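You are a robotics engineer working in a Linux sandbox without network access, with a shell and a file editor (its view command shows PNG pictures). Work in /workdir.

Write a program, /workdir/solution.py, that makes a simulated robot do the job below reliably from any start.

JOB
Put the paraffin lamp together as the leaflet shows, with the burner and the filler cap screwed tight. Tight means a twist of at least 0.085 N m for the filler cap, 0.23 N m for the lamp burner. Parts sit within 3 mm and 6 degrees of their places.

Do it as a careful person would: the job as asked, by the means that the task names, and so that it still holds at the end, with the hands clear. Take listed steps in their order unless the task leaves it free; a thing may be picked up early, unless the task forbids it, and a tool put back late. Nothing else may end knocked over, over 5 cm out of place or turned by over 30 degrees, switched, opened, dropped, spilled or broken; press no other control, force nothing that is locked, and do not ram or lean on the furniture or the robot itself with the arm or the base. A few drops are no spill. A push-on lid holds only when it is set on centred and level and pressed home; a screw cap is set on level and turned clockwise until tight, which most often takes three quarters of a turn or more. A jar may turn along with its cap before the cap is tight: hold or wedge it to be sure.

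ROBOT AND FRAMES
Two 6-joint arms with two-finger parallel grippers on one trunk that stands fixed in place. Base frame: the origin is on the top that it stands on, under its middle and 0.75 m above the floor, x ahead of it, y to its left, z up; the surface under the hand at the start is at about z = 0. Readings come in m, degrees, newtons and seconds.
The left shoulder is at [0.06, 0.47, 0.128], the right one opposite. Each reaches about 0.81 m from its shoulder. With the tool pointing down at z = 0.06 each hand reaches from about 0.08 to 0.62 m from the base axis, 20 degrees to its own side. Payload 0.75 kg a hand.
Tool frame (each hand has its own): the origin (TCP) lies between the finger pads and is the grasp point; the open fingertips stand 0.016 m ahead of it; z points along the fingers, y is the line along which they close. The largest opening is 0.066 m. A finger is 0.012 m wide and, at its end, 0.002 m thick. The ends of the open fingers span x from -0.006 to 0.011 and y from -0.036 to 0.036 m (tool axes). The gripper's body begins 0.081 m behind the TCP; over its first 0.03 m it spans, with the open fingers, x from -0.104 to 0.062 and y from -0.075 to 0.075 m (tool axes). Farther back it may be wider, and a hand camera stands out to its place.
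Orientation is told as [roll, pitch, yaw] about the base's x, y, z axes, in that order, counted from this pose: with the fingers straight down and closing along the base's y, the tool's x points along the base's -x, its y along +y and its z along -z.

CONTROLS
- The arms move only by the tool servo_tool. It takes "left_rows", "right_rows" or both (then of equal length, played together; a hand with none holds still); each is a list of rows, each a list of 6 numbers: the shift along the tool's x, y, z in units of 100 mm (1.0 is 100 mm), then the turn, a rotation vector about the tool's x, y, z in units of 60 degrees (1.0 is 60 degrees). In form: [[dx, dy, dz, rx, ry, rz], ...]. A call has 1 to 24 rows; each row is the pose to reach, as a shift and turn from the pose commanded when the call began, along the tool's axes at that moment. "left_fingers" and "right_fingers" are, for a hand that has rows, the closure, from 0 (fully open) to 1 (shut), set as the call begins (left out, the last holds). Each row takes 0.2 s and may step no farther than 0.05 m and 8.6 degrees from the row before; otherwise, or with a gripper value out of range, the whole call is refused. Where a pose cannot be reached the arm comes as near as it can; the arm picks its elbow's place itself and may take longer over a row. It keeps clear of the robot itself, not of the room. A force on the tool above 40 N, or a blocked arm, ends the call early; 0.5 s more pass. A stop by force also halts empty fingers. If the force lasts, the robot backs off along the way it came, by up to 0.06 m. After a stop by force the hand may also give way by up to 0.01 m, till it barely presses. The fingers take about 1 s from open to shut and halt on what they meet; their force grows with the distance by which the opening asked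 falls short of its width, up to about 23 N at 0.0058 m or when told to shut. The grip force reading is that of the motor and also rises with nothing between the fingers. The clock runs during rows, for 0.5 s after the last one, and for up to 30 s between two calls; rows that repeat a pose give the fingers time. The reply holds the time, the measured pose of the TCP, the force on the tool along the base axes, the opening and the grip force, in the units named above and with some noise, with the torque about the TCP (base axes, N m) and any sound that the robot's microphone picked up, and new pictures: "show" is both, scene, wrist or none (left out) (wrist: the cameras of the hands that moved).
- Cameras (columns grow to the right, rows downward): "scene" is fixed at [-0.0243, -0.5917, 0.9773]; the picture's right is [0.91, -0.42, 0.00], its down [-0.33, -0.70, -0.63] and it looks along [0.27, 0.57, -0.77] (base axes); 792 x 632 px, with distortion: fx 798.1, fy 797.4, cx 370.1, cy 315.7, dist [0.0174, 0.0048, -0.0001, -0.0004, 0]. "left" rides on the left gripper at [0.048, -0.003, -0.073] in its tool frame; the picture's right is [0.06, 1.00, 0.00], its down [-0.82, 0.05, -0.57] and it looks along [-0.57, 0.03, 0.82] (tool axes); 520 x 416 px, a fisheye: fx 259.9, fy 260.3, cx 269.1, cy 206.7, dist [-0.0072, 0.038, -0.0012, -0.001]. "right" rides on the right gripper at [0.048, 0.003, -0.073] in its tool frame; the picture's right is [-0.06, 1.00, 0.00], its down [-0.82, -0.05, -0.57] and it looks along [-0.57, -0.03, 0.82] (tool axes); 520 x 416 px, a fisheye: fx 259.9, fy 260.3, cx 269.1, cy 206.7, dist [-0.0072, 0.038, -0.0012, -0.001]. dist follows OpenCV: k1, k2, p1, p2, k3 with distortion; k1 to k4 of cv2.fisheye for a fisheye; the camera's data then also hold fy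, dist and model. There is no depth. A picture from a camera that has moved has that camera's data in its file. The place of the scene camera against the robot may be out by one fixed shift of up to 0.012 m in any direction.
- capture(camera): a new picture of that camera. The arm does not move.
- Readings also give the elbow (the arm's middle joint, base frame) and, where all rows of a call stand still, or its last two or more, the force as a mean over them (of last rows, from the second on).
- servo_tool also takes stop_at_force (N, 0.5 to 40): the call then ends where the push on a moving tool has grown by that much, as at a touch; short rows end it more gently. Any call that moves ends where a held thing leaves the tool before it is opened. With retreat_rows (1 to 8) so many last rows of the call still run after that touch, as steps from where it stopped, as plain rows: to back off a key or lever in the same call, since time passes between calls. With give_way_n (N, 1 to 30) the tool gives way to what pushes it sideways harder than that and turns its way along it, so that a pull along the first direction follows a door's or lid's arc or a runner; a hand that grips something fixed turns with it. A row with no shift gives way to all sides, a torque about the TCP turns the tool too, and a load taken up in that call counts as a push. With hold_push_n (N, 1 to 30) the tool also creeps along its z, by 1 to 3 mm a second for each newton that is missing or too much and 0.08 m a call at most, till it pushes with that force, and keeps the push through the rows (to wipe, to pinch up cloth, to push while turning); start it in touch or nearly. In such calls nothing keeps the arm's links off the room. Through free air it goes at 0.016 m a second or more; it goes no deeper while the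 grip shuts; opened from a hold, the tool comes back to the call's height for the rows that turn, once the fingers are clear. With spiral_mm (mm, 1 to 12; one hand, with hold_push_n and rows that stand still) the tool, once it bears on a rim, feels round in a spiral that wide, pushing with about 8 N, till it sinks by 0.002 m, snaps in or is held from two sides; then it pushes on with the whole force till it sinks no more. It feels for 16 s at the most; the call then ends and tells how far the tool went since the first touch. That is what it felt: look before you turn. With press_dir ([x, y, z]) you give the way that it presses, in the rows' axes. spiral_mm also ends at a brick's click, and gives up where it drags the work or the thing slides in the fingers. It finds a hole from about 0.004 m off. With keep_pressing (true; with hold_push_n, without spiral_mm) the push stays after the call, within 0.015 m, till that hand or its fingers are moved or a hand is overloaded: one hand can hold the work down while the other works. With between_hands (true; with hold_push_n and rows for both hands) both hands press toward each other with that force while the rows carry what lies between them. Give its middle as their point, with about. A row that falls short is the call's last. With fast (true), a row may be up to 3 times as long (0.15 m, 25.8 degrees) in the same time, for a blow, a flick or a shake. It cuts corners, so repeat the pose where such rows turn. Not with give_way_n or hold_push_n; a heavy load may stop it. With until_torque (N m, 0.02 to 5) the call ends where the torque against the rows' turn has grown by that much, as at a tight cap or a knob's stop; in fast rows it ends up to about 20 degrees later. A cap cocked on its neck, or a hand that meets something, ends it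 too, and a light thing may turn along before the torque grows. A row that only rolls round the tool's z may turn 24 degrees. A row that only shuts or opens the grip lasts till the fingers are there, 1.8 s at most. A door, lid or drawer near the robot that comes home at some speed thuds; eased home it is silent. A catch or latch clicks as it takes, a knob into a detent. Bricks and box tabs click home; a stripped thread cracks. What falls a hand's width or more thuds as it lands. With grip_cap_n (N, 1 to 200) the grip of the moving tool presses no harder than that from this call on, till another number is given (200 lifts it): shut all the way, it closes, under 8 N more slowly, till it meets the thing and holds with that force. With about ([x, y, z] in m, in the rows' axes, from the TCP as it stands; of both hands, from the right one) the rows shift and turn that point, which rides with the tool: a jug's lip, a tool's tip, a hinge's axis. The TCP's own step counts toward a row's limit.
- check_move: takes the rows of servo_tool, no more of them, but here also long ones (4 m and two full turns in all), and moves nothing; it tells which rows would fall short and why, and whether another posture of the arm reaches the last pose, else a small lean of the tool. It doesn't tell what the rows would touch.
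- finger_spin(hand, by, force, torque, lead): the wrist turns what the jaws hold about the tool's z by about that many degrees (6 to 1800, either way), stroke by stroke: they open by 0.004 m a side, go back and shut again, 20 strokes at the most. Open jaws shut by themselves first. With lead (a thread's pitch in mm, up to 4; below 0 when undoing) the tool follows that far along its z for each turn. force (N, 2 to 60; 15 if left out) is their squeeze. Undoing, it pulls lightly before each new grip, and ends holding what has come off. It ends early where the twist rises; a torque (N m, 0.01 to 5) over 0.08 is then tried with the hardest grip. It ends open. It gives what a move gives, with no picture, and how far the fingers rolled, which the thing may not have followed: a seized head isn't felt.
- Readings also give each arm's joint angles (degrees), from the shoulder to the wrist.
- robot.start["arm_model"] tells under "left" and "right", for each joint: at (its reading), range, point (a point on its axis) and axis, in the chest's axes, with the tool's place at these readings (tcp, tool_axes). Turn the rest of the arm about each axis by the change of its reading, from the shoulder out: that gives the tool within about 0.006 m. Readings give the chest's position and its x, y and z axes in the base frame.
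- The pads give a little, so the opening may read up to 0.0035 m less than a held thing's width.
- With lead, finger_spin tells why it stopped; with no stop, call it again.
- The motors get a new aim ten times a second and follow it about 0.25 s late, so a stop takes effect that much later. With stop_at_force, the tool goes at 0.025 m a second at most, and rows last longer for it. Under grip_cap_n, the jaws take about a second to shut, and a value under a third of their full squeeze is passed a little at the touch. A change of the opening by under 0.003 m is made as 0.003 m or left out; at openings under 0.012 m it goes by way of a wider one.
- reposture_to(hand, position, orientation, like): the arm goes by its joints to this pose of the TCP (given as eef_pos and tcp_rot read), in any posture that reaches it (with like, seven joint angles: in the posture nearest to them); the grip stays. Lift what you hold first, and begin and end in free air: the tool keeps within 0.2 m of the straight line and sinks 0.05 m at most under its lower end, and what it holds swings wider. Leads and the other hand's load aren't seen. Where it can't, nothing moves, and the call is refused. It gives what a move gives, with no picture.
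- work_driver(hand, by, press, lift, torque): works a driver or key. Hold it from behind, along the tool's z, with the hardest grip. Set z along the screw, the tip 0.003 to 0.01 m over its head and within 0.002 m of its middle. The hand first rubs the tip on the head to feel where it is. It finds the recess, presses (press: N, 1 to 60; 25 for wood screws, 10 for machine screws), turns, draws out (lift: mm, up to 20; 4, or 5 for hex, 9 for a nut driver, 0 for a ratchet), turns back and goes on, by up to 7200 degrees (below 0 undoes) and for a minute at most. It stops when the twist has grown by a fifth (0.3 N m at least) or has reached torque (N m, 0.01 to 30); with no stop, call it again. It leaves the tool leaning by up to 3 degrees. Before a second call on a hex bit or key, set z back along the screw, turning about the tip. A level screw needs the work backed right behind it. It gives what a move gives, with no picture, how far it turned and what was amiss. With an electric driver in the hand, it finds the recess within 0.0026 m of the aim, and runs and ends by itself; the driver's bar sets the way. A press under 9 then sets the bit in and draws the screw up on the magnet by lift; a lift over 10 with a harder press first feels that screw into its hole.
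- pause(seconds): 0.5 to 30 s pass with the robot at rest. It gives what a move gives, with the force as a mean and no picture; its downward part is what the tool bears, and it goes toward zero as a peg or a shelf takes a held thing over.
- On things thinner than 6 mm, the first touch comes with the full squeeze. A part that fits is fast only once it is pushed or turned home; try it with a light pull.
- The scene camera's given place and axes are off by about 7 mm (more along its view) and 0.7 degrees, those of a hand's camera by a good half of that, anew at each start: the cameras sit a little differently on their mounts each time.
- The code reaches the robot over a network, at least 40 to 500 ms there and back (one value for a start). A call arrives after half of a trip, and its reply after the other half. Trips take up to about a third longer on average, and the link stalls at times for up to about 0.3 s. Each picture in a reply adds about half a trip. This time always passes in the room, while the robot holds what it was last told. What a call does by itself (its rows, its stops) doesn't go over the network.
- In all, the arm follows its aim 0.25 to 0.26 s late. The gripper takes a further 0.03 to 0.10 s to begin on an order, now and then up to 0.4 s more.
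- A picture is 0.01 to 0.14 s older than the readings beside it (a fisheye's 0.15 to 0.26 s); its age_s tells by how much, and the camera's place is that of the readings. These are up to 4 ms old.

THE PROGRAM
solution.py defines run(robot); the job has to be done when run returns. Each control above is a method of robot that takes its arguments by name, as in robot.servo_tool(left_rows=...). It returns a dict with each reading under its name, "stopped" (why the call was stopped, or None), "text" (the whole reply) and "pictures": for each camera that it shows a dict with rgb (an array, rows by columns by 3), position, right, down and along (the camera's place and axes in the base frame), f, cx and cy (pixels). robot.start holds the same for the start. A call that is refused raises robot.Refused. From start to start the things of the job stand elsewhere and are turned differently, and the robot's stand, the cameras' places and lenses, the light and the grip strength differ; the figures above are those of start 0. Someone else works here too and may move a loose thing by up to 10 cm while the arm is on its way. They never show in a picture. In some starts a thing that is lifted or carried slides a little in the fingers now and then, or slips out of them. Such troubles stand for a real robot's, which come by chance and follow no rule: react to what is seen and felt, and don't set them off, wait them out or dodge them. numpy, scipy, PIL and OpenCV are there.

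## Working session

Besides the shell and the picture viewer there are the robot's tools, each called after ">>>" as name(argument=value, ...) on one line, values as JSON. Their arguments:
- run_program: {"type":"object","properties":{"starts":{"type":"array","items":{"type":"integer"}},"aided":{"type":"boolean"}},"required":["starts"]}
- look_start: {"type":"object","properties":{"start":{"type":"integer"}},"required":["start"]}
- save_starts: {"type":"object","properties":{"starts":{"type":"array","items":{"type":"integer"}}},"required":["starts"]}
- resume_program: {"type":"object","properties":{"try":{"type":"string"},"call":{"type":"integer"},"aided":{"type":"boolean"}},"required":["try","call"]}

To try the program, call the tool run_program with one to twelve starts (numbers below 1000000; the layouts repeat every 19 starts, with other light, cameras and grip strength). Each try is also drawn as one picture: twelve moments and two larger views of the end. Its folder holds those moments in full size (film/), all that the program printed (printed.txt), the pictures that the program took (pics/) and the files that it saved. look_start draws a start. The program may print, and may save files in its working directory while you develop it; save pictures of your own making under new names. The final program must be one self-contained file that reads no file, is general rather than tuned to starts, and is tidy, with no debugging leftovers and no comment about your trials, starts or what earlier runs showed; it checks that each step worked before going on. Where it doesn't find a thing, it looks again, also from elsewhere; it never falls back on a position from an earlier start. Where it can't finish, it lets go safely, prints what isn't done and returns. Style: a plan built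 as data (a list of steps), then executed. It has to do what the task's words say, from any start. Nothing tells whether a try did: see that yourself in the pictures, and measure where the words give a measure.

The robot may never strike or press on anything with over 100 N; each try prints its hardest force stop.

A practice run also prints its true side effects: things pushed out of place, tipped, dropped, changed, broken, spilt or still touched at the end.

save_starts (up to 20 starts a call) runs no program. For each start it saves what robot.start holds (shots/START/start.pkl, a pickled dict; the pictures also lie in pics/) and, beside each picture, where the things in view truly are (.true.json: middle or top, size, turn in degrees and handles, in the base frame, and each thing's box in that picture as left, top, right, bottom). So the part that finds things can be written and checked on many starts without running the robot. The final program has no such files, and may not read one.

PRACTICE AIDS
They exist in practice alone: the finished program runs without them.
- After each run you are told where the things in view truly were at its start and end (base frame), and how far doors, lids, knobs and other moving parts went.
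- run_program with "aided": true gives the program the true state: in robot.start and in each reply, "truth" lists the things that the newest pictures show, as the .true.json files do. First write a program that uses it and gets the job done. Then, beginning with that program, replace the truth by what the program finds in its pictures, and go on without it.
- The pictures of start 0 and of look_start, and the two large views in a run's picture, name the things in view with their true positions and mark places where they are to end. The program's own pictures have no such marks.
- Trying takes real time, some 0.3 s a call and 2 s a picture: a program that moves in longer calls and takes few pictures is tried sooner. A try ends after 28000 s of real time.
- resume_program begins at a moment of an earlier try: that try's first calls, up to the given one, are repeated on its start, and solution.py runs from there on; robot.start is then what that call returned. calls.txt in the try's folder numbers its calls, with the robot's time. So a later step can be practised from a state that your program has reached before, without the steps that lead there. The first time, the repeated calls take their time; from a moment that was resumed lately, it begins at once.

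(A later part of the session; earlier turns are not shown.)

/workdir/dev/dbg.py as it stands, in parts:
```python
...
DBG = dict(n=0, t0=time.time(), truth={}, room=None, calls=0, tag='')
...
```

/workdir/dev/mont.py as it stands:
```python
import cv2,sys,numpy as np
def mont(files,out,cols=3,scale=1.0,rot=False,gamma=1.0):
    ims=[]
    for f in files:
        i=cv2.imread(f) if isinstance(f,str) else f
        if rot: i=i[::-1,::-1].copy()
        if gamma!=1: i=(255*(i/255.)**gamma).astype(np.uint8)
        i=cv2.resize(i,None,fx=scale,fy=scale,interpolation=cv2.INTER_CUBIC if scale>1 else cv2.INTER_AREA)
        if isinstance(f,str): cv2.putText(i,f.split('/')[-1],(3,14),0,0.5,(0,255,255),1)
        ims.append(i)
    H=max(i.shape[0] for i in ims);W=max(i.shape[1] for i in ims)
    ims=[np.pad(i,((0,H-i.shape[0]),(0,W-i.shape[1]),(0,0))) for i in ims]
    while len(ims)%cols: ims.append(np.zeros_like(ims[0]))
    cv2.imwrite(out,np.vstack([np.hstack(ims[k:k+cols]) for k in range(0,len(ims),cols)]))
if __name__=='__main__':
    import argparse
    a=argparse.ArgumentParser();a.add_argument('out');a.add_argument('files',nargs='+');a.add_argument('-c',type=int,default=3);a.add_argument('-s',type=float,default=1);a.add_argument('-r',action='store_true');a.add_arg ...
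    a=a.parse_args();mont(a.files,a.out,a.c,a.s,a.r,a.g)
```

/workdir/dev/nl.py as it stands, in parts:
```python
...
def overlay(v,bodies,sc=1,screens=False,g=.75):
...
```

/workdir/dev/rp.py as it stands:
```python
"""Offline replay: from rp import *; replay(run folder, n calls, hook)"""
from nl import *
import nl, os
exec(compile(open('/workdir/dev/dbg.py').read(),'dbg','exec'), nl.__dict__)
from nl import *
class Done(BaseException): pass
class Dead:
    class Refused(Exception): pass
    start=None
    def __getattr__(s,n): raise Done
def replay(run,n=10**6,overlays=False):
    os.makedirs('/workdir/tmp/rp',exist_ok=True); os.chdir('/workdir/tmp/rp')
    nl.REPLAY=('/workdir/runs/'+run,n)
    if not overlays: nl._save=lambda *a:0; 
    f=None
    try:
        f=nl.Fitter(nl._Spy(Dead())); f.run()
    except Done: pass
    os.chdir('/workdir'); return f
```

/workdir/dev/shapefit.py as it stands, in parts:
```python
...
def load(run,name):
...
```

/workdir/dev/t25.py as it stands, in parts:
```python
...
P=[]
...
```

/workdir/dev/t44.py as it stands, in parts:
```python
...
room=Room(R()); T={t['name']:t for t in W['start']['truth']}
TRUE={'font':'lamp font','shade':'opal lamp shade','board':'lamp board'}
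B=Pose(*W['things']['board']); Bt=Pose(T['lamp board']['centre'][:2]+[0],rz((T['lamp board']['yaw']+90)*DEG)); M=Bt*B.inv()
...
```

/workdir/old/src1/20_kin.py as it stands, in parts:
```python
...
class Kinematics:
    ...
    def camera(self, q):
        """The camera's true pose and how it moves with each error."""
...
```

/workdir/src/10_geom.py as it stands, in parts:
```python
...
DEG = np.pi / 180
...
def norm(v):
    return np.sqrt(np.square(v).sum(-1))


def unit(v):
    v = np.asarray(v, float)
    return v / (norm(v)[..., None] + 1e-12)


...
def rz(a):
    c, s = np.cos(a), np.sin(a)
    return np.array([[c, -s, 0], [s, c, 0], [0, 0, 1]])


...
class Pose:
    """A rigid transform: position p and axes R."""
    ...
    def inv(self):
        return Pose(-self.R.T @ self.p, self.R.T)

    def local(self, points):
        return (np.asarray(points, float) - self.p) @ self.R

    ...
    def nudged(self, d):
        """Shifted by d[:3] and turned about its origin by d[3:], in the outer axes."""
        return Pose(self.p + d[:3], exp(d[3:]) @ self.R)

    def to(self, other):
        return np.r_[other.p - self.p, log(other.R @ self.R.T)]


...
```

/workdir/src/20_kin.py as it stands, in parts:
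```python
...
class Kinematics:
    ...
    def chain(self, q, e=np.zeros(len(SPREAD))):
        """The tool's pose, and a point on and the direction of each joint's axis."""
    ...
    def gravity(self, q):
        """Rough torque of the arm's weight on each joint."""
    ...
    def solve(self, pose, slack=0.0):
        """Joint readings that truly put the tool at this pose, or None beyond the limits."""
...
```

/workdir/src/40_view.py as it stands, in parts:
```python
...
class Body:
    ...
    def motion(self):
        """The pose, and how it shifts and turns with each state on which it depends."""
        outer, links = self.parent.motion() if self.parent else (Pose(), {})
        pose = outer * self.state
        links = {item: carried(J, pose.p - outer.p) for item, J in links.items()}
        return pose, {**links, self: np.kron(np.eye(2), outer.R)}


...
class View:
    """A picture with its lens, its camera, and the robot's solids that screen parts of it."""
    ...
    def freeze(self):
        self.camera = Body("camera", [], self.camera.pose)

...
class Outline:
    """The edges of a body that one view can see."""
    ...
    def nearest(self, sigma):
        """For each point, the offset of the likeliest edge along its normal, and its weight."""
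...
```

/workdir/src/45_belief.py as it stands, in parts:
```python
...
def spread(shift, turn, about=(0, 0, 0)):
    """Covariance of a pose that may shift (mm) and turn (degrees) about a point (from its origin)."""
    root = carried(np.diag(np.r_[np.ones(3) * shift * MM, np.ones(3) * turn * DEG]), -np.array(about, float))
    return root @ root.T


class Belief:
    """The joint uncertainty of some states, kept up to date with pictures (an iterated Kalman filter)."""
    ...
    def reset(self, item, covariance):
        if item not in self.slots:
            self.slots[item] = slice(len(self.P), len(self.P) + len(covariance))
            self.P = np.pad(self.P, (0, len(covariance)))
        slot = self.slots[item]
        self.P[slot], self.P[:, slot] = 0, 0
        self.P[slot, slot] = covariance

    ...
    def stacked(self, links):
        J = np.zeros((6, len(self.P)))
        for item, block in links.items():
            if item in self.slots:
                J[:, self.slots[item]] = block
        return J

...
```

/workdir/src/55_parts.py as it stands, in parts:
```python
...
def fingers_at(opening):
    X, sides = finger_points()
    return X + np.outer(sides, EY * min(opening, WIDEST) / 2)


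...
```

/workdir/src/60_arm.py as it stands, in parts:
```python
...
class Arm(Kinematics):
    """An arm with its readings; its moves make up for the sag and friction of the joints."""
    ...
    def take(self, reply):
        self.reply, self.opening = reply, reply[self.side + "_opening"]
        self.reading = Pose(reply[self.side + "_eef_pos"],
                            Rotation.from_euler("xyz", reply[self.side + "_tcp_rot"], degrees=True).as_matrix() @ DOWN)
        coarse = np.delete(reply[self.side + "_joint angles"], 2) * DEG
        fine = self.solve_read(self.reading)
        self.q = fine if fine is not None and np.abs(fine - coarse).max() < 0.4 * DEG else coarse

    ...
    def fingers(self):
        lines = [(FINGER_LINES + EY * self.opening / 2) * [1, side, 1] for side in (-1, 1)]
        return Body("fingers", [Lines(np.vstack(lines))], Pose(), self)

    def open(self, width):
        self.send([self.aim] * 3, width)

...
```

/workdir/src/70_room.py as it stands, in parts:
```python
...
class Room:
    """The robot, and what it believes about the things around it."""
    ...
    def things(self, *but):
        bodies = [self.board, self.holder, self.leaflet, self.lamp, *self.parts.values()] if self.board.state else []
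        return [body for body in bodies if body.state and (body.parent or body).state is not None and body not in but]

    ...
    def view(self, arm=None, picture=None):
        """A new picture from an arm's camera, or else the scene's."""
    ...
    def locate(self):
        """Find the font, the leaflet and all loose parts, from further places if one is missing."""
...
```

```bash
cd /workdir && export OMP_NUM_THREADS=1; (python3 dev/t44.py 027_start12 >/dev/null & python3 dev/t44.py 027_start1 > /dev/null; wait); cat > dev/t45.py <<'E'
from nl import *
np.set_printoptions(precision=2,suppress=True,linewidth=200)
def feats(K,o):
    q=o['q']; G=K.gravity(q); I=np.eye(6)
    return {'sag':[I[j]*G[j] for j in (1,2,3,4)],
      'sign':[I[j]*np.tanh(G[j]/.03) for j in (1,2,3,4)],
      'way':[I[j]*o['way'][j] for j in range(6)],
      'scale':[I[j]*q[j] for j in range(6)],
      'sin1':[I[j]*f(q[j]) for j in range(6) for f in (np.sin,np.cos)],
      'sin2':[I[j]*f(2*q[j]) for j in range(6) for f in (np.sin,np.cos)],
      'g6':[I[5]*K.chain(q)[0].R[2,1], I[5]*np.tanh(K.chain(q)[0].R[2,1]/.1)]}
def fit(O,S,side,names,geo=True):
    class R: start=S
    K=Arm(R(),side,None); cam=K.camera.state
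    def pose(x,o):
        e=np.zeros(25); e[6:11]=x[6:11]; e[15:19]=x[17:21]*geo
        F=np.array([f for n in names for f in o['F'][n]]).reshape(-1,6)
        t=K.chain(o['q']+x[:6]+x[21:]@F,e)[0]
        return t*cam.nudged(x[11:17])
    for o in O: o['F']=feats(K,o)
    n=21+sum(len(O[0]['F'][k]) for k in names); x=np.zeros(n)
    W=[np.linalg.inv(np.linalg.cholesky(o['P']+np.diag([.4e-3]*3+[.05*DEG]*3)**2)) for o in O]
    def res(x): return np.array([pose(x,o).to(Pose(*o['cam'])) for o in O])
    w=np.ones(len(O))
    for it in range(4):
        r=res(x)
        if it<2: J=np.stack([(res(x+np.eye(n)[i]*1e-5)-r)/1e-5 for i in range(n)],-1)
        A=np.vstack([wi*Wi@j for wi,Wi,j in zip(w,W,J)]); b=np.concatenate([wi*Wi@ri for wi,Wi,ri in zip(w,W,r)])
        x=x-np.linalg.solve(A.T@A+np.eye(n)/.03**2,A.T@b+x/.03**2)
        r=res(x); c=np.array([norm(Wi@ri) for Wi,ri in zip(W,r)]); w=1/np.sqrt(1+(c/5)**2)
    return x,r,c
if __name__=='__main__':
  for run in sys.argv[1:]:
    out,S=pickle.load(open(f'tmp/wide_{run}.pkl','rb'))
    for side in ('left','right'):
        O=[o for o in out if o['side']==side and (o['sup'][0] or 0)>.45 and (o['sup'][1] or 0)>.55]
        print(run,side,len(O))
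        for names in ([],['sag'],['sag','sign'],['sag','way'],['sag','scale'],['sag','sin1'],['sag','g6'],['sag','sign','way','sin1','sin2','g6']):
            x,r,c=fit(O,S,side,names)
            print('  ',names,'rms %.2f mm %.2f deg chi med %.1f max %.1f'%(np.sqrt((r[:,:3]**2).mean())*1e3,np.sqrt((r[:,3:]**2).mean())/DEG,np.median(c),c.max()),x[21:]/DEG if len(x)<34 else '')
E
python3 dev/t45.py 026_start7 > tmp/o1 & python3 dev/t45.py 027_start12 > tmp/o2; wait; cat tmp/o1 tmp/o2
```

```text
026_start7 left 93
   [] rms 0.76 mm 0.15 deg chi med 2.7 max 10.1 []
   ['sag'] rms 0.76 mm 0.14 deg chi med 2.7 max 10.3 [ 0.02  0.    0.05 -0.05]
   ['sag', 'sign'] rms 0.76 mm 0.14 deg chi med 2.7 max 10.3 [ 0.02 -0.    0.03 -0.08  0.    0.02  0.01  0.02]
   ['sag', 'way'] rms 0.73 mm 0.14 deg chi med 2.5 max 10.4 [ 0.02 -0.01  0.05 -0.03  0.02  0.03  0.07  0.01  0.03 -0.01]
   ['sag', 'scale'] rms 0.76 mm 0.13 deg chi med 2.5 max 10.3 [ 0.03 -0.02  0.25 -0.06  0.18  0.15  0.16  0.15 -0.01 -0.01]
   ['sag', 'sin1'] rms 0.75 mm 0.13 deg chi med 2.5 max 10.5 
   ['sag', 'g6'] rms 0.75 mm 0.14 deg chi med 2.7 max 10.3 [ 0.02 -0.01 -0.01 -0.08  0.01  0.04]
   ['sag', 'sign', 'way', 'sin1', 'sin2', 'g6'] rms 0.73 mm 0.13 deg chi med 2.2 max 10.1 
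026_start7 right 93
   [] rms 0.60 mm 0.11 deg chi med 2.7 max 6.0 []
   ['sag'] rms 0.60 mm 0.10 deg chi med 2.6 max 5.6 [ 0.02  0.01  0.   -0.03]
   ['sag', 'sign'] rms 0.60 mm 0.10 deg chi med 2.6 max 5.6 [ 0.02  0.    0.   -0.01  0.11  0.11 -0.   -0.01]
   ['sag', 'way'] rms 0.58 mm 0.10 deg chi med 2.6 max 5.2 [ 0.03  0.   -0.   -0.03  0.02  0.02  0.05  0.    0.01  0.  ]
   ['sag', 'scale'] rms 0.59 mm 0.10 deg chi med 2.6 max 5.5 [ 0.04 -0.01  0.02 -0.01 -0.04 -0.16 -0.03  0.01  0.01 -0.01]
   ['sag', 'sin1'] rms 0.59 mm 0.10 deg chi med 2.6 max 5.1 
   ['sag', 'g6'] rms 0.60 mm 0.10 deg chi med 2.6 max 5.6 [ 0.02 -0.01 -0.02 -0.03 -0.15  0.04]
   ['sag', 'sign', 'way', 'sin1', 'sin2', 'g6'] rms 0.57 mm 0.09 deg chi med 2.4 max 4.4 
027_start12 left 90
   [] rms 0.88 mm 0.16 deg chi med 2.9 max 10.7 []
   ['sag'] rms 0.85 mm 0.15 deg chi med 2.9 max 11.1 [ 0.02 -0.1   0.01  0.1 ]
   ['sag', 'sign'] rms 0.85 mm 0.15 deg chi med 2.9 max 11.1 [ 0.02 -0.1   0.04  0.11  0.21  0.25 -0.01 -0.  ]
   ['sag', 'way'] rms 0.83 mm 0.15 deg chi med 2.8 max 10.8 [ 0.02 -0.1   0.02  0.1   0.01  0.02  0.05  0.    0.01  0.  ]
   ['sag', 'scale'] rms 0.82 mm 0.14 deg chi med 2.8 max 11.4 [ 0.02 -0.07  0.16  0.11  0.22  0.29  0.24  0.11  0.09 -0.  ]
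   ['sag', 'sin1'] rms 0.83 mm 0.14 deg chi med 2.8 max 11.3 
   ['sag', 'g6'] rms 0.83 mm 0.14 deg chi med 2.9 max 10.8 [ 0.02 -0.15 -0.12  0.06  0.19 -0.  ]
   ['sag', 'sign', 'way', 'sin1', 'sin2', 'g6'] rms 0.78 mm 0.13 deg chi med 2.9 max 10.2 
027_start12 right 91
   [] rms 0.50 mm 0.11 deg chi med 2.3 max 5.9 []
   ['sag'] rms 0.50 mm 0.10 deg chi med 2.4 max 5.9 [ 0.02 -0.05  0.03 -0.01]
   ['sag', 'sign'] rms 0.50 mm 0.10 deg chi med 2.3 max 6.0 [ 0.02 -0.05  0.04  0.    0.27  0.33 -0.   -0.  ]
   ['sag', 'way'] rms 0.49 mm 0.10 deg chi med 2.2 max 5.8 [ 0.02 -0.05  0.03 -0.01  0.01  0.02  0.03  0.01  0.    0.01]
   ['sag', 'scale'] rms 0.50 mm 0.10 deg chi med 2.3 max 5.8 [ 0.03 -0.05 -0.03  0.02 -0.01 -0.1  -0.04 -0.06  0.01  0.  ]
   ['sag', 'sin1'] rms 0.50 mm 0.10 deg chi med 2.4 max 5.3 
   ['sag', 'g6'] rms 0.50 mm 0.10 deg chi med 2.3 max 6.0 [ 0.02 -0.06  0.02 -0.01 -0.1   0.03]
   ['sag', 'sign', 'way', 'sin1', 'sin2', 'g6'] rms 0.49 mm 0.10 deg chi med 2.3 max 4.9 
```

```bash
cd /workdir && export OMP_NUM_THREADS=1; cat > dev/t46.py <<'E'
from t45 import *
U=np.r_[[1e3]*3,[1/DEG]*3]
for run in sys.argv[1:]:
    out,S=pickle.load(open(f'tmp/wide_{run}.pkl','rb')); W=pickle.load(open(f'runs/{run}/wide.pkl','rb'))
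    for i,side in enumerate(('left','right')):
        O=[o for o in out if o['side']==side and (o['sup'][0] or 0)>.45 and (o['sup'][1] or 0)>.55]
        class R: start=S
        cam=Arm(R(),side,None).camera.state; e,p,Rm=W['state'][i]
        x,r,c=fit(O,S,side,[],False)
        # put the same roll offset in both
        m=Pose(R=rz((x[5]-e[5])*(-1 if side=='left' else 1)))*cam.nudged(x[11:17])
        print(run,side,'rms %.2f'%(np.sqrt((r[:,:3]**2).mean())*1e3))
        print('   wide  ',x[:6]/DEG,x[6:9]*1e3,x[9:11]/DEG,'mount',cam.to(m)*U)
        print('   online',e[:6]/DEG,e[6:9]*1e3,e[9:11]/DEG,'mount',cam.to(Pose(p,Rm))*U,'sag',e[11:15]/DEG,e[15:19]*1e3)
E
python3 dev/t46.py 026_start7 027_start12 027_start1
```

```text
026_start7 left rms 0.84
   wide   [-0.87  0.1   0.03  2.96  1.04  1.98] [ 4.56  2.87 -1.34] [-0.57 -0.03] mount [ 9.    0.23 -8.91 -0.31 -0.22 -0.43]
   online [-1.04  0.39 -0.11  2.91  0.82  3.53] [0.66 4.13 1.66] [-0.34 -0.11] mount [ 6.59  0.08 -7.56 -0.43 -0.09 -0.39] sag [-0.04 -0.01 -0.21 -0.  ] [0.08 0.27 0.1  0.1 ]
026_start7 right rms 0.69
   wide   [ 0.56  0.58  0.06 -1.53  1.69 -0.12] [ 6.42  0.52 -0.05] [ 0.19 -0.34] mount [ 6.8   4.48 -1.3  -0.4   0.08 -0.07]
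   online [ 0.79  0.96 -0.47 -1.67  1.6  -0.19] [ 5.52 -1.71  2.48] [ 0.12 -0.17] mount [ 4.66  4.26 -0.14 -0.3   0.22 -0.06] sag [-0.    0.01 -0.27 -0.  ] [0.17 0.36 0.24 0.05]
027_start12 left rms 0.93
   wide   [ 1.74  0.33  0.29 -4.84  0.2  -0.39] [ 3.01 -3.28 -0.83] [-0.01 -0.36] mount [ 1.1   0.18 -3.26  0.37 -0.03  0.03]
   online [ 1.95  0.78 -0.58 -4.82  0.23 -0.74] [3.51 0.46 2.14] [ 0.12 -0.21] mount [-1.02 -0.21 -1.62  0.09 -0.02  0.14] sag [ 0.01 -0.02 -0.03 -0.18] [0.16 0.34 0.08 0.01]
027_start12 right rms 0.62
   wide   [ 1.32  0.14  0.96 -4.03 -0.56  0.35] [2.46 2.26 1.04] [ 0.04 -0.34] mount [ 6.34  3.69 -7.23  0.27 -0.58 -0.3 ]
   online [ 1.18  0.64 -0.09 -4.11 -0.39  0.98] [-0.47  0.57  1.9 ] [-0.18 -0.19] mount [ 4.26  3.69 -6.47  0.36 -0.43 -0.12] sag [-0.02 -0.   -0.1  -0.05] [ 0.1   0.31  0.1  -0.  ]
027_start1 left rms 0.84
   wide   [-0.01 -0.08  0.01  0.27  1.12 -0.87] [ 4.45  0.82 -0.99] [-0.32  0.21] mount [ 8.13 -5.35 -1.99  0.06  0.02 -0.25]
   online [ 0.14 -0.01 -0.07  0.21  0.81 -2.  ] [1.96 2.92 0.85] [-0.12 -0.01] mount [ 6.11 -5.56 -1.19 -0.08  0.16 -0.22] sag [-0.01 -0.   -0.07 -0.13] [ 0.05  0.24 -0.04  0.05]
027_start1 right rms 0.69
   wide   [ 0.01  0.59 -0.14  0.4   1.33 -0.51] [ 4.25 -1.65 -0.3 ] [ 0.36 -0.21] mount [-1.29  0.76  2.84 -0.11 -0.18 -0.06]
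   online [-0.01  0.38 -0.22  0.25  1.05 -0.96] [ 0.03 -1.16  1.88] [-0.05  0.  ] mount [-3.42  0.67  4.    0.08 -0.05  0.01] sag [-0.03 -0.01 -0.16 -0.13] [0.1  0.33 0.11 0.02]
```

```bash
cd /workdir && export OMP_NUM_THREADS=1; cat > dev/t47.py <<'E'
from t45 import *
run='027_start12'; out,S=pickle.load(open(f'tmp/wide_{run}.pkl','rb')); W=pickle.load(open(f'runs/{run}/wide.pkl','rb'))
class R: start=S
K=Arm(R(),'right',None)
O=[o for o in out if o['side']=='right' and (o['sup'][0] or 0)>.45 and (o['sup'][1] or 0)>.55]
x,r,c=fit(O,S,'right',[],False); e=np.zeros(25); e[:11]=x[:11]; e[5]=W['state'][1][0][5]
f=open('runs/025_start12/replies.pkl','rb'); pickle.load(f)
for i in range(1,295):
    n,k,rp=pickle.load(f)
    if i in (246,250,289,293):
        K.take(rp)
        for nm,st in (('wide',e),('online',W['state'][1][0]),('zero',0*e)):
            K.state=st; X=K.pose(fingers_at(K.opening)); print(i,nm,'tcp',K.pose.p*1e3,'low %.1f'%(X[:,2].min()*1e3),K.pose.local(X[X[:,2].argmin()])*1e3,'down',-K.pose.R[2])
E
python3 dev/t47.py; cat src/30_shapes.py | sed -n 1,161p
```

```text
246 wide tcp [129.96 -72.    23.45] low 0.6 [  7.4 -24.1  15.5] down [ 0.38 -0.26  0.89]
246 online tcp [127.96 -68.08  25.17] low 2.2 [  7.4 -24.1  15.5] down [ 0.38 -0.26  0.89]
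246 zero tcp [129.6 -74.8  23.1] low 0.3 [  7.4 -24.1  15.5] down [ 0.34 -0.26  0.91]
250 wide tcp [130.64 -70.43  23.52] low 0.5 [  7.4  -24.55  15.5 ] down [ 0.38 -0.26  0.89]
250 online tcp [128.66 -66.53  25.25] low 2.2 [  7.4  -24.55  15.5 ] down [ 0.38 -0.27  0.89]
250 zero tcp [130.3 -73.2  23.2] low 0.3 [  7.4  -24.55  15.5 ] down [ 0.33 -0.26  0.91]
289 wide tcp [101.8  -71.53  21.35] low -0.1 [-2.   23.75 15.5 ] down [-0.19  0.27  0.94]
289 online tcp [ 99.84 -67.54  23.18] low 1.7 [-2.   23.75 15.5 ] down [-0.19  0.27  0.94]
289 zero tcp [100.8 -71.5  23.1] low 1.6 [-2.   23.75 15.5 ] down [-0.14  0.27  0.95]
293 wide tcp [102.06 -71.34  21.24] low -0.3 [-2.  24.1 15.5] down [-0.19  0.27  0.94]
293 online tcp [100.11 -67.35  23.07] low 1.4 [-2.  24.1 15.5] down [-0.19  0.28  0.94]
293 zero tcp [101.1 -71.3  23. ] low 1.3 [-2.  24.1 15.5] down [-0.14  0.28  0.95]


# ---------------------------------------------------------------- solids

class Lathe:
    """A solid of revolution about z; its outline (r, z in mm) runs anticlockwise."""

    def __init__(self, tint, outline, at=(0, 0, 0)):
        self.tint, self.at = tint, np.array(at) * MM
        self.P = np.array(outline, float) * MM
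        self.D = np.roll(self.P, -1, 0) - self.P
        self.N = unit(self.D[:, ::-1] * [1, -1])
        self.sharp = (self.N * np.roll(self.N, 1, 0)).sum(1) < np.cos(35 * DEG)
        (_, low), (radius, high) = self.P.min(0), self.P.max(0)
        self.middle, self.size = self.at + [0, 0, (low + high) / 2], np.hypot(radius, (high - low) / 2)
        self.table = None

    def moved(self, pose):
        return Lathe(self.tint, self.P / MM, pose(self.at) / MM)

    def hit(self, o, d):
        """How far each ray from o goes before it meets the surface."""
        o = o - self.at
        (r0, z0), (dr, dz) = self.P.T, self.D.T
        dz = np.where(np.abs(dz) < 1e-5, 1e-5, dz)
        e, f = r0 + dr / dz * (o[2] - z0), dr / dz * d[:, 2:]
        a = d[:, :1] ** 2 + d[:, 1:2] ** 2 - f * f + 1e-18
        b = o[0] * d[:, :1] + o[1] * d[:, 1:2] - e * f
        disc = b * b - a * (o[0] ** 2 + o[1] ** 2 - e * e)
        root = np.sqrt(np.maximum(disc, 0))
        t = np.stack([-b - root, -b + root]) / a
        u = (o[2] + t * d[:, 2:] - z0) / dz
        return np.where((disc >= 0) & (u >= 0) & (u <= 1) & (t > 0), t, np.inf).min((0, 2))

    def edges(self, o, step):
        """Points and tangents of the creases and limbs that face an eye at o."""
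        o = o - self.at
        rho = max(np.hypot(o[0], o[1]), 1e-9)
        where, turn, limb = [], [], []
        for i in np.flatnonzero(self.P[:, 0] > 0):
            (r, z), N = self.P[i], self.N[[i - 1, i]]
            n = int(max(2 * np.pi * r / step, 12))
            a = (np.arange(n) + 0.5) * 2 * np.pi / n
            front = N[:, :1] * (rho * np.cos(a) - r) + N[:, 1:] * (o[2] - z) > 0
            a = a[(front[0] != front[1]) | (self.sharp[i] & front[0])]
            where.append(np.full(len(a), float(i)))
            turn.append(a)
            limb.append(np.zeros(len(a), bool))
        for j in np.flatnonzero(self.N[:, 0] > 0.02):
            r, z = self.P[j]
            c = (r - self.N[j, 1] * (o[2] - z) / self.N[j, 0]) / rho
            if abs(c) < 1:
                n = int(max(1, norm(self.D[j]) / step + 0.5))
                where.append(np.tile(j + (np.arange(n) + 0.5) / n, 2))
                turn.append(np.repeat([np.arccos(c), -np.arccos(c)], n))
                limb.append(np.ones(2 * n, bool))
        where, limb = np.concatenate(where), np.concatenate(limb)
        turn = np.concatenate(turn) + np.arctan2(o[1], o[0])
        i = where.astype(int)
        (r, z), along = (self.P[i] + (where - i)[:, None] * self.D[i]).T, unit(self.D[i])
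        c, s = np.cos(turn), np.sin(turn)
        T = np.where(limb[:, None], np.c_[along[:, 0] * c, along[:, 0] * s, along[:, 1]], np.c_[-s, c, 0 * c])
        return np.c_[r * c, r * s, z] + self.at, T

    def surface(self, step):
        points = []
        for p, d in zip(self.P, self.D):
            n = int(norm(d) / step) + 1
            for r, z in p + d * np.arange(n)[:, None] / n:
                a = np.linspace(0, 2 * np.pi, int(2 * np.pi * r / step + 0.9), endpoint=False)
                points.append(np.c_[r * np.cos(a), r * np.sin(a), z + 0 * a])
        return np.vstack(points) + self.at

    def distance(self, X):
        """Signed distance of points from the surface."""
        if self.table is None:
            r, z = np.meshgrid(np.arange(240) * 0.5 * MM, np.arange(-80, 420) * 0.5 * MM, indexing="ij")
            Q = np.stack([r, z], -1)[:, :, None] - self.P
            u = np.clip((Q * self.D).sum(-1) / (self.D ** 2).sum(1), 0, 1)
            gap = norm(Q - u[..., None] * self.D).min(-1)
            above = Q[..., 1] > 1e-7
            crosses = above != np.roll(above, -1, -1)
            inside = (crosses & (Q[..., 1] * self.D[:, 0] / (self.D[:, 1] + 1e-12) > Q[..., 0])).sum(-1) % 2 == 1
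            self.table = np.where(inside, -gap, gap)
        X = X - self.at
        cell = np.c_[np.hypot(X[:, 0], X[:, 1]), X[:, 2] + 40 * MM] / (0.5 * MM)
        within = np.clip(cell, 0, np.array(self.table.shape) - 1)
        return self.table[tuple(np.rint(within).astype(int).T)] + norm(cell - within) * 0.4 * MM


class Convex:
    """The convex hull of some corners (mm)."""

    def __init__(self, tint, corners):
        self.tint, self.corners = tint, np.array(corners, float) * MM
        self.hull = ConvexHull(self.corners)
        self.planes = np.unique(self.hull.equations.round(7), axis=0)
        self.middle = (self.corners.min(0) + self.corners.max(0)) / 2
        self.size = norm(self.corners - self.middle).max()

    def moved(self, pose):
        return Convex(self.tint, pose(self.corners) / MM)

    def hit(self, o, d):
        inside = 1.5 * MM * (self.tint == "robot") - (self.planes[:, :3] @ o + self.planes[:, 3])
        rate = d @ self.planes[:, :3].T
        t = inside / np.where(np.abs(rate) < 1e-12, 1e-12, rate)
        enter = np.where(rate < 0, t, -np.inf).max(1)
        leave = np.where(rate < 0, np.inf, t).min(1)
        return np.where((enter < leave) & (enter > 0), enter, np.inf)

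    def edges(self, o, step):
        """Points and tangents of the silhouette, clockwise as the eye sees it."""
        front = self.hull.equations @ np.r_[o, 1] > 0
        lines = []
        for face, k in zip(*np.nonzero(front[:, None] & ~front[self.hull.neighbors])):
            a, b = self.corners[np.delete(self.hull.simplices[face], k)]
            lines.append((a, b) if np.cross(a - o, b - o) @ (self.middle - o) > 0 else (b, a))
        return along_lines(lines, step)

    def surface(self, step):
        points = []
        for a, b, c in self.corners[self.hull.simplices]:
            n = int(max(norm(b - a), norm(c - a), norm(c - b)) / step) + 1
            points += [a + (b - a) * i / n + (c - a) * j / n for i in range(n + 1) for j in range(n + 1 - i)]
        points = np.vstack([self.corners, points])
        thinned = points[np.unique(np.rint(points / step), axis=0, return_index=True)[1]]
        return np.unique(np.vstack([self.corners, thinned]), axis=0)

    def distance(self, X):
        return (X @ self.planes[:, :3].T + self.planes[:, 3]).max(1)


class Lines:
    """Straight edges that hide nothing."""

    def __init__(self, lines):
        self.tint, self.lines, self.middle, self.size = "robot", lines, np.mean(lines, (0, 1)), 0.05

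    def hit(self, o, d):
        return np.inf

    def edges(self, o, step):
        return along_lines(self.lines, step)


def box(xs, ys, zs, tint="robot"):
    return Convex(tint, [(x, y, z) for x in xs for y in ys for z in zs])


def tube(tint, inner, outer, low, high, at=(0, 0, 0)):
    return Lathe(tint, [(inner, low), (outer, low), (outer, high), (inner, high)], at)


def along_lines(lines, step):
    X, T = [np.zeros((0, 3))], [np.zeros((0, 3))]
    for a, b in lines:
        n = int(norm(b - a) / step)
        X.append(np.linspace(a, b, n + 2)[1:-1])
        T.append(np.tile(unit(b - a), (n, 1)))
    return np.vstack(X), np.vstack(T)
```

```bash
cd /workdir && ls runs/025_start12; export OMP_NUM_THREADS=1; cat > dev/t48.py <<'E'
from t45 import *
C={}
for run in ('026_start7','027_start12','027_start1'):
    out,S=pickle.load(open(f'tmp/wide_{run}.pkl','rb')); W=pickle.load(open(f'runs/{run}/wide.pkl','rb'))
    for i,side in enumerate(('left','right')):
        O=[o for o in out if o['side']==side and (o['sup'][0] or 0)>.45 and (o['sup'][1] or 0)>.55]
        x,r,c=fit(O,S,side,[],True)
        class R: start=S
        cam=Arm(R(),side,None).camera.state
        print(run,side,'rms %.2f'%(np.sqrt((r[:,:3]**2).mean())*1e3),x[:6]/DEG,x[6:9]*1e3,x[9:11]/DEG,'mount',x[11:14]*1e3,'links',x[17:21]*1e3)
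        x,r,c=fit(O,S,side,[],False); e=np.zeros(25); e[:11]=x[:11]; m=cam.nudged(x[11:17])
        C[int(run.split('start')[1]),side]=(e,m.p,m.R)
pickle.dump(C,open('tmp/calib.pkl','wb'))
E
python3 dev/t48.py
cat > dev/t49.py <<'E'
from rp import *
so=sys.stdout; run=sys.argv[1]; n=int(run.split('start')[1]); C=pickle.load(open('/workdir/tmp/calib.pkl','rb'))
U=np.r_[[1e3]*3,[1/DEG]*3]
of=nl.Room.fit; cnt=[0]
def f(s,views,body,least=.3):
    r=of(s,views,body,least); T=nl.DBG['truth']['lamp board']
    M=Pose(T['centre'][:2]+[0],rz((T['yaw']+90)*DEG))*s.board.pose.inv(); cnt[0]+=1
    if s.clutter and (cnt[0]%int(sys.argv[3])==0 or body.name=='wick'):
      for v in views:
        a=v.camera.parent
        if a:
            e,p,R=C[n,a.side]; true=a.chain(a.q+e[:6],e)[0]
            J=s.belief.stacked(a.motion()[1])
            print('c%d'%nl.DBG['calls'],body.name[:6],a.side[0],'%.2f'%(r or 0),'tool err',(true.to(M*a.pose)*U)[:5],'sd',np.sqrt(np.diag(J@s.belief.P@J.T))[:3]*1e3,'mount',(a.camera.state.p-p)*1e3,'pass',a.state[19:22]*1e3,file=so)
    return r
nl.Room.fit=f
sys.stdout=open('/dev/null','w')
replay(run,int(sys.argv[2]))
E
python3 dev/t49.py 025_start12 362 9
```

```text
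calls.txt
film
film.png
log.txt
ov
pics
printed.txt
replies.pkl
solution.py
026_start7 left rms 0.76 [-0.87  0.06  0.07  2.96  1.04  1.98] [ 2.85  5.99 -1.24] [-0.57 -0.02] mount [ 8.07 -1.23 -3.15] links [ 0.45  2.6   2.38 -3.15]
026_start7 right rms 0.60 [ 0.55  0.32  0.3  -1.54  1.7  -0.13] [ 4.84 -2.76 -0.05] [ 0.19 -0.33] mount [6.08 4.41 0.66] links [1.53 2.24 2.2  0.66]
027_start12 left rms 0.88 [ 1.75  0.31  0.31 -4.84  0.2  -0.39] [ 1.7  -0.94 -0.52] [-0.02 -0.36] mount [ 0.42  0.53 -0.59] links [ 0.17  1.72  2.02 -0.59]
027_start12 right rms 0.50 [ 1.32  0.52  0.57 -4.04 -0.55  0.35] [ 0.66 -1.41  1.  ] [ 0.04 -0.33] mount [ 5.46  4.26 -2.23] links [-1.9   3.15  2.59 -2.23]
027_start1 left rms 0.77 [-0.01 -0.04 -0.03  0.27  1.12 -0.87] [ 2.93  3.47 -0.94] [-0.32  0.22] mount [ 7.55 -4.21  0.21] links [0.06 2.39 1.94 0.21]
027_start1 right rms 0.58 [-0.    0.23  0.2   0.39  1.34 -0.51] [ 2.49 -5.27 -0.18] [ 0.36 -0.2 ] mount [-2.09  0.35  2.84] links [1.99 2.18 2.52 2.84]
c50 font l 0.61 tool err [-0.8  1.2  3.3 -0.   0.1] sd [2.1 2.  0.5] mount [-2.3 -0.5  1.4] pass [0.3 0.4 0.4]
c50 font r 0.61 tool err [-9.6 -5.   6.8  0.3  0. ] sd [2.2 2.2 0.7] mount [-6.3  1.8 10.6] pass [-0.3 -0.6 -0.4]
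c85 filler l 0.40 tool err [-1.8  1.9  3.9 -0.4  0.1] sd [2.1 2.  0.5] mount [-2.3 -0.4  1.4] pass [-0.1  0.2  0.6]
c85 filler r 0.40 tool err [-4.5 -6.6  8.5 -0.3 -0.8] sd [2.6 2.2 0.8] mount [-6.3  2.  10.6] pass [ 0.1 -0.  -0.4]
c157 font l 0.44 tool err [-4.5  1.   3.7 -0.5 -0. ] sd [2.1 2.  0.5] mount [-2.3 -0.4  1.4] pass [-2.  -0.4 -0.1]
c157 font r 0.44 tool err [-1.9 -7.4  8.1 -0.1 -0.8] sd [2.5 2.1 0.7] mount [-6.4  2.1 10.6] pass [ 0.9 -0.2 -0.6]
c232 filler l 0.43 tool err [-4.5  1.5  4.  -0.4 -0.1] sd [2.1 2.  0.5] mount [-2.3 -0.4  1.4] pass [-1.4 -0.3  0.2]
c232 filler r 0.43 tool err [-0.2 -7.5  8.1 -0.2 -0.7] sd [2.5 2.1 0.7] mount [-6.4  2.  10.5] pass [ 1.4 -0.1 -0.5]
c242 wick r 0.65 tool err [-10.6  -3.9   6.9   0.2  -0.1] sd [1.8 2.  0.8] mount [-6.4  1.9 10.5] pass [-0.7  0.1 -0.1]
c245 wick r 0.60 tool err [-10.1  -4.1   5.5   0.1  -0.2] sd [1.8 2.  0.7] mount [-6.4  1.9 10.5] pass [-1.   0.1 -0.6]
c267 board l 0.89 tool err [-2.2 -0.1  3.3 -0.  -0.4] sd [2.1 1.8 0.4] mount [-2.3 -0.3  1.4] pass [ 0.2 -0.4 -0.4]
c286 wick r 0.68 tool err [-8.4 -3.8  8.2  0.1 -0.3] sd [1.7 1.7 0.8] mount [-6.4  1.9 10.4] pass [0.3 0.1 0.4]
c288 board r 0.00 tool err [-7.8 -4.   7.4  0.1 -0.3] sd [1.7 1.8 0.9] mount [-6.4  1.9 10.4] pass [0.2 0.  0.3]
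c288 wick r 0.67 tool err [-7.8 -4.   7.7  0.1 -0.3] sd [1.6 1.7 0.8] mount [-6.4  1.9 10.4] pass [0.2 0.1 0.5]
c319 board r 0.83 tool err [-5.8 -3.1 11.6  0.2 -0.7] sd [2.  1.7 0.5] mount [-6.4  2.  10.4] pass [0.  0.1 0.7]
c329 wick l 0.61 tool err [-3.4  0.9  2.4 -0.3 -0. ] sd [1.4 1.5 0.7] mount [-2.2 -0.3  1.4] pass [ 0.8 -0.  -0.6]
c331 wick l 0.51 tool err [-3.2  0.7  2.4 -0.3  0.1] sd [1.5 1.6 0.7] mount [-2.3 -0.3  1.4] pass [ 0.7 -0.  -0.5]
c338 wick l 0.50 tool err [-3.5  0.7  2.5 -0.3  0.1] sd [1.5 1.6 0.7] mount [-2.3 -0.3  1.4] pass [ 0.5 -0.  -0.4]
c346 wick l 0.48 tool err [-2.7  2.1  2.9 -0.1 -0.6] sd [1.4 1.5 0.7] mount [-2.3 -0.3  1.4] pass [-0.2  0.1  0.2]
c346 wick r 0.48 tool err [-2.5 -6.2  8.1 -0.2 -0.8] sd [1.4 1.5 0.7] mount [-6.4  2.1 10.4] pass [ 0.4 -0.1 -0.1]
c349 wick l 0.52 tool err [-2.7  2.3  3.1 -0.1 -0.7] sd [1.4 1.4 0.7] mount [-2.3 -0.3  1.4] pass [-0.2  0.2  0.4]
c349 wick r 0.52 tool err [-2.4 -6.3  7.9 -0.2 -0.8] sd [1.4 1.5 0.7] mount [-6.4  2.1 10.4] pass [ 0.4 -0.2 -0.2]
c360 wick l 0.55 tool err [-2.5  2.4  3.2 -0.2 -0.7] sd [1.4 1.4 0.7] mount [-2.3 -0.3  1.4] pass [-0.1  0.3  0.5]
c360 wick r 0.55 tool err [-2.4 -6.4  7.8 -0.2 -0.7] sd [1.4 1.5 0.7] mount [-6.4  2.1 10.4] pass [ 0.4 -0.3 -0.2]
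```

```bash
cd /workdir && export OMP_NUM_THREADS=1; python3 - <<'E'
import pickle
for r in ('025_start12','027_start12'):
    S=pickle.load(open(f'runs/{r}/replies.pkl','rb')) if r[2]=='5' else pickle.load(open(f'runs/{r}/wide.pkl','rb'))['start']
    print(S['pictures']['right']['position'],S['pictures']['right']['along'],S['right_eef_pos'])
for t in S['truth']: print(t['name'],t['size'],t['centre'],t['yaw'])
E
cat > dev/t50.py <<'E'
from nl import *
import os
run=sys.argv[1]; W=pickle.load(open(f'runs/{run}/wide.pkl','rb')); prev=pickle.load(open(f'tmp/wide_{run}.pkl','rb'))[0]
class R: start=W['start']
room=Room(R()); T={t['name']:t for t in W['start']['truth']}
B=Pose(*W['things']['board']); Bt=Pose(T['lamp board']['centre'][:2]+[0],rz((T['lamp board']['yaw']+90)*DEG)); M=Bt*B.inv()
for b in [room.board,room.holder,room.lamp,room.leaflet,*room.parts.values()]:
    b.state,b.parent=M*Pose(*W['things'][b.name]),None
room.lamp.state=Pose(T['lamp font']['centre'][:2]+[.012],rz(-90*DEG)); 
sh=room.parts['shade']; sh.state=Pose(T['opal lamp shade']['centre'][:2]+[.012])
for a,s in zip(room.arms,W['state']): a.state=s[0]; a.camera.state=Pose(s[1],s[2])
out=[]
for o,p in zip(W['out'],prev):
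    for a in room.arms: a.take(o['reply'])
    arm=room.arms[o['side']=='right']; v=room.view(arm,o['pic']); v.freeze(); v.camera.state=Pose(*p['cam'])
    b=Belief(); b.reset(v.camera,spread(4,1.)); E={}
    for x in (room.board,room.lamp,sh):
        l=Outline(v,x,room.things(),2.5)
        if len(l.X)>10:
            A=np.einsum('ni,nij->nj',l.normal,l.locate(b)) if l.locate(b) is not None else 0
            off,w=l.nearest(1.3); E[x.name]=dict(X=l.X,T=l.T,A=A,off=off,w=w,gap=l.gap,uv=l.uv,R=x.pose.R)
    out.append(dict(p,E=E))
pickle.dump((out,W['start']),open(f'tmp/edges_{run}.pkl','wb'))
E
(python3 dev/t50.py 026_start7; python3 dev/t50.py 027_start1) & python3 dev/t50.py 027_start12; wait; ls -la tmp/edges*
```

```text
[ 0.2437 -0.1994  0.3592] [ 0.5667 -0.0369 -0.8231] [0.2903, -0.2017, 0.2855]
[ 0.2437 -0.1994  0.3592] [ 0.5667 -0.0369 -0.8231] [0.2903, -0.2017, 0.2855]
round wick [0.03, 0.03, 0.053] [0.127, -0.071, 0.015] 89.0
flame spreader [0.024, 0.024, 0.035] [0.323, -0.093, 0.03] 156.0
shade ring [0.141, 0.141, 0.028] [0.442, -0.173, 0.026] 72.0
lamp chimney [0.058, 0.055, 0.134] [0.141, 0.264, 0.067] 131.0
opal lamp shade [0.132, 0.129, 0.08] [0.344, 0.291, 0.052] -180.0
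filler cap [0.025, 0.025, 0.014] [0.415, 0.104, 0.019] 16.0
lamp burner [0.068, 0.07, 0.05] [0.151, -0.24, 0.032] 105.0
lamp font [0.142, 0.142, 0.165] [0.29, 0.04, 0.095] -90.0
lamp board [0.74, 0.3, 0.024] [0.32, 0.04, 0.012] -90.0
-rw-r--r-- 1 agent agent 17777398 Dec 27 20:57 tmp/edges_026_start7.pkl
-rw-r--r-- 1 agent agent 18261709 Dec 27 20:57 tmp/edges_027_start1.pkl
-rw-r--r-- 1 agent agent 19467988 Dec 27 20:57 tmp/edges_027_start12.pklTraceback (most recent call last):
  File "<stdin>", line 5, in <module>
KeyError: 'size'
```

```bash
cd /workdir && export OMP_NUM_THREADS=1; cat > dev/t51.py <<'E'
from nl import *
C=pickle.load(open('tmp/calib.pkl','rb')); U=np.r_[[1e3]*3,[1/DEG]*3]
runs=('026_start7','027_start12','027_start1'); rows=[]
names=['bx- top','bx+ top','by- top','by+ top','bx- bot','bx+ bot','by- bot','by+ bot','btop z','font x','font y','bowl r','foot r','font z','font zs','shade r','shade zs','px board','px font','px shade','focal','link u','link f','k1']+[f'shade{i}{a}' for i in range(3) for a in 'xy']
NS=len(names); NA=17; ix={n:i for i,n in enumerate(names)}
H=np.zeros((NS+6*NA,)*2); g=np.zeros(len(H)); store=[]
for ri,run in enumerate(runs):
    out,S=pickle.load(open(f'tmp/edges_{run}.pkl','rb')); n=int(run.split('start')[1])
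    class R: start=S
    for si,side in enumerate(('left','right')):
        K=Arm(R(),side,None); e0,mp,mR=C[n,side]; m0=Pose(mp,mR); pic=S['pictures'][side]
        def pose(x,q):
            e=e0.copy(); e[:11]+=x[:11]; e[16:18]=x[17:19]
            return K.chain(q+e[:6],e)[0]*m0.nudged(x[11:17])
        for o in out:
            if o['side']!=side or (o['sup'][0] or 0)<.45 or (o['sup'][1] or 0)<.55: continue
            c=Pose(*o['cam']); p0=pose(np.zeros(19),o['q']); d=c.to(p0)
            if norm(d[:3])>4e-3: continue
            J=np.stack([p0.to(pose(np.eye(19)[i]*1e-5,o['q']))/1e-5 for i in range(19)],-1)
            for name,E in o['E'].items():
                A,X=E['A'],E['X']; N=-A[:,:3]; D=np.zeros((len(X),len(H))); k=NS+(2*ri+si)*NA
                D[:,k:k+NA]=A@J[:,:17]; D[:,ix['link u']]=A@J[:,17]; D[:,ix['link f']]=A@J[:,18]
                Nl=N@E['R']; rad=(Nl[:,:2]*unit(X[:,:2])).sum(1)
                nrm=None
                if name=='board':
                    top=X[:,2]>.006
                    for j,(ax,sg,h) in enumerate(((0,-1,.15),(0,1,.15),(1,-1,.37),(1,1,.37))):
                        on=np.abs(X[:,ax]-sg*h)<1e-5
                        D[:,j]=on*top*Nl[:,ax]*sg; D[:,4+j]=on*~top*Nl[:,ax]*sg
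                    D[:,8]=top*Nl[:,2]; D[:,ix['px board']]=1e3
                elif name=='font':
                    D[:,9:11]=N[:,:2]; r=norm(X[:,:2]); D[:,11]=rad*(r>.064); D[:,12]=rad*(X[:,2]<.02); D[:,13]=Nl[:,2]; D[:,14]=Nl[:,2]*X[:,2]/.1
                else:
                    D[:,15]=rad*norm(X[:,:2])/.066; D[:,16]=Nl[:,2]*X[:,2]/.08; D[:,24+2*ri:26+2*ri]=N[:,:2]
                w=E['w']*min(E['gap']/12,25/(E['w'].sum()+1))/.45**2; r=E['off']-A@d
                H+=D.T@(D*w[:,None]); g+=D.T@(w*r); store.append((name,D,w,r))
def solve(fixed,basesd=5e-3):
    sd=np.r_[np.full(NS,3e-3),np.tile(np.r_[[.05]*5,1e-5,[basesd]*3,[.01]*2,[.01]*3,[.01]*3],6)]
    for n in fixed: sd[ix[n]]=1e-7
    x0=np.zeros(len(H))
    for i,(ri,side) in enumerate(product(range(3),('left','right'))): x0[NS+i*NA+6:NS+i*NA+9]=-C[int(runs[ri].split('start')[1]),side][0][6:9]
    P=np.linalg.inv(H+np.diag(sd**-2.)); x=P@(g+x0/sd**2)
    print('\nfixed',fixed,basesd); print({n:round(x[i]*1e3,1) for i,n in enumerate(names[:24]) if n not in fixed+['focal','k1','px font','px shade']})
    print({nm:round(float(np.sqrt(sum((w*(r-D@x)**2).sum() for n,D,w,r in store if n==nm)/sum(w.sum() for n,D,w,r in store if n==nm))),3) for nm in ('board','font','shade')})
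    out={}
    for i,(ri,side) in enumerate(product(range(3),('left','right'))):
        n=int(runs[ri].split('start')[1]); e0,mp,mR=C[n,side]; y=x[NS+i*NA:][:NA]; e=e0.copy(); e[:11]+=y[:11]; m=Pose(mp,mR).nudged(y[11:]); out[n,side]=(e,m.p,m.R)
        print('  ',n,side[0],e[:6]/DEG,e[6:9]*1e3,e[9:11]/DEG,'dmount',y[11:]*U)
    return out
np.set_printoptions(legacy='1.25')
solve(['px board'])
out=solve(['px board','link u','link f'])
pickle.dump(out,open('tmp/calib2.pkl','wb'))
solve(['link u','link f'])
E
python3 dev/t51.py
```

```text
fixed ['px board'] 0.005
{'bx- top': 0.7, 'bx+ top': -0.4, 'by- top': 1.2, 'by+ top': 1.0, 'bx- bot': 0.0, 'bx+ bot': -0.8, 'by- bot': -0.9, 'by+ bot': -1.2, 'btop z': -1.8, 'font x': -0.8, 'font y': -0.4, 'bowl r': -0.1, 'foot r': -0.2, 'font z': 0.3, 'font zs': -0.3, 'shade r': 0.0, 'shade zs': -0.3, 'link u': 1.7, 'link f': 1.8}
{'board': 0.388, 'font': 0.563, 'shade': 0.638}
   7 l [-0.94 -0.22  0.03  2.98  1.04  1.98] [ 2.36  4.29 -0.45] [-0.25  0.14] dmount [-1.41  0.16  2.75 -0.04  0.05  0.08]
   7 r [ 0.51  0.23  0.01 -1.49  1.75 -0.12] [ 4.58 -2.06 -0.35] [-0.08 -0.23] dmount [-1.33 -0.1   2.74  0.01  0.06 -0.04]
   12 l [ 1.62  0.11  0.2  -4.78  0.23 -0.39] [ 0.48 -1.72  0.13] [ 0.29 -0.22] dmount [-1.14  0.07  2.62 -0.05  0.02  0.1 ]
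   12 r [ 1.3  -0.29  0.93 -3.97 -0.51  0.35] [ 0.88 -0.42  0.87] [-0.31 -0.2 ] dmount [-1.27 -0.14  2.64 -0.    0.05 -0.03]
   1 l [-0.09 -0.37 -0.    0.31  1.14 -0.87] [ 2.22  2.19 -0.11] [-0.02  0.35] dmount [-1.35  0.06  2.8  -0.04  0.04  0.07]
   1 r [-0.05  0.15 -0.17  0.44  1.4  -0.51] [ 2.3  -4.19 -0.77] [ 0.05 -0.08] dmount [-1.35 -0.22  2.87  0.01  0.05 -0.06]

fixed ['px board', 'link u', 'link f'] 0.005
{'bx- top': 0.2, 'bx+ top': -1.5, 'by- top': -1.1, 'by+ top': -0.5, 'bx- bot': -0.5, 'bx+ bot': -1.9, 'by- bot': -2.8, 'by+ bot': -1.7, 'btop z': -1.9, 'font x': -0.9, 'font y': 0.0, 'bowl r': -0.5, 'foot r': -0.5, 'font z': 0.4, 'font zs': -0.9, 'shade r': -0.3, 'shade zs': -0.7}
{'board': 0.389, 'font': 0.567, 'shade': 0.638}
   7 l [-0.94 -0.29  0.1   2.98  1.03  1.98] [ 3.54  2.21 -1.14] [-0.24  0.14] dmount [-1.65  0.18  2.   -0.04  0.04  0.08]
   7 r [ 0.52  0.16  0.08 -1.49  1.75 -0.12] [ 5.8   1.21 -1.11] [-0.09 -0.23] dmount [-1.57 -0.13  1.93  0.01  0.06 -0.04]
   12 l [ 1.62  0.04  0.26 -4.78  0.23 -0.39] [ 1.67 -3.74 -0.56] [ 0.31 -0.21] dmount [-1.34  0.07  1.85 -0.05  0.02  0.1 ]
   12 r [ 1.31 -0.36  1.   -3.97 -0.52  0.35] [2.1  2.84 0.11] [-0.31 -0.19] dmount [-1.5  -0.17  1.88 -0.    0.04 -0.03]
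   1 l [-0.09 -0.44  0.06  0.31  1.13 -0.87] [ 3.39  0.12 -0.8 ] [-0.    0.36] dmount [-1.59  0.09  2.   -0.04  0.04  0.08]
   1 r [-0.05  0.08 -0.11  0.44  1.39 -0.51] [ 3.51 -0.91 -1.5 ] [ 0.04 -0.07] dmount [-1.54 -0.23  2.04  0.01  0.05 -0.06]

fixed ['link u', 'link f'] 0.005
{'bx- top': 0.3, 'bx+ top': -1.4, 'by- top': -1.1, 'by+ top': -0.4, 'bx- bot': -0.4, 'bx+ bot': -1.9, 'by- bot': -2.7, 'by+ bot': -1.7, 'btop z': -1.8, 'font x': -0.9, 'font y': 0.0, 'bowl r': -0.5, 'foot r': -0.5, 'font z': 0.4, 'font zs': -0.9, 'shade r': -0.3, 'shade zs': -0.7, 'px board': -0.0}
{'board': 0.389, 'font': 0.567, 'shade': 0.638}
   7 l [-0.94 -0.3   0.1   2.98  1.03  1.98] [ 3.55  2.21 -1.12] [-0.23  0.15] dmount [-1.65  0.18  1.99 -0.04  0.04  0.08]
   7 r [ 0.52  0.15  0.08 -1.49  1.75 -0.12] [ 5.79  1.22 -1.07] [-0.09 -0.22] dmount [-1.57 -0.13  1.92  0.01  0.06 -0.04]
   12 l [ 1.61  0.04  0.26 -4.78  0.23 -0.39] [ 1.67 -3.75 -0.54] [ 0.31 -0.21] dmount [-1.34  0.08  1.84 -0.05  0.02  0.1 ]
   12 r [ 1.31 -0.37  1.   -3.97 -0.52  0.35] [2.1  2.85 0.15] [-0.32 -0.19] dmount [-1.5  -0.17  1.87 -0.    0.05 -0.03]
   1 l [-0.09 -0.44  0.06  0.31  1.13 -0.87] [ 3.4   0.12 -0.79] [0.   0.36] dmount [-1.59  0.09  1.99 -0.04  0.04  0.08]
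   1 r [-0.05  0.08 -0.11  0.44  1.39 -0.51] [ 3.51 -0.91 -1.46] [ 0.04 -0.07] dmount [-1.54 -0.22  2.04  0.01  0.05 -0.06]
```

```bash
cd /workdir && export OMP_NUM_THREADS=1; ls shots | wc -l; cat > dev/t52.py <<'E'
from nl import *
C=pickle.load(open('tmp/calib2.pkl','rb')); P=[]
for run,n in (('027_start12',12),('026_start7',7)):
    W=pickle.load(open(f'runs/{run}/wide.pkl','rb'))
    class R: start=W['start']
    room=Room(R()); arm=room.arms[1]; arm.camera.state=Pose(*C[n,'right'][1:])
    O=[o for o in W['out'] if o['side']=='right']
    pic=dict(O[0]['pic']); pic['rgb']=np.percentile(np.array([o['pic']['rgb'] for o in O]),35,axis=0)
    v=View(pic,arm.camera); P.append(overlay(v,[arm.fingers()],3,g=.6)[150:900])
cv2.imwrite('tmp/a.png',np.vstack(P))
E
python3 dev/t52.py
```

```text
19
```

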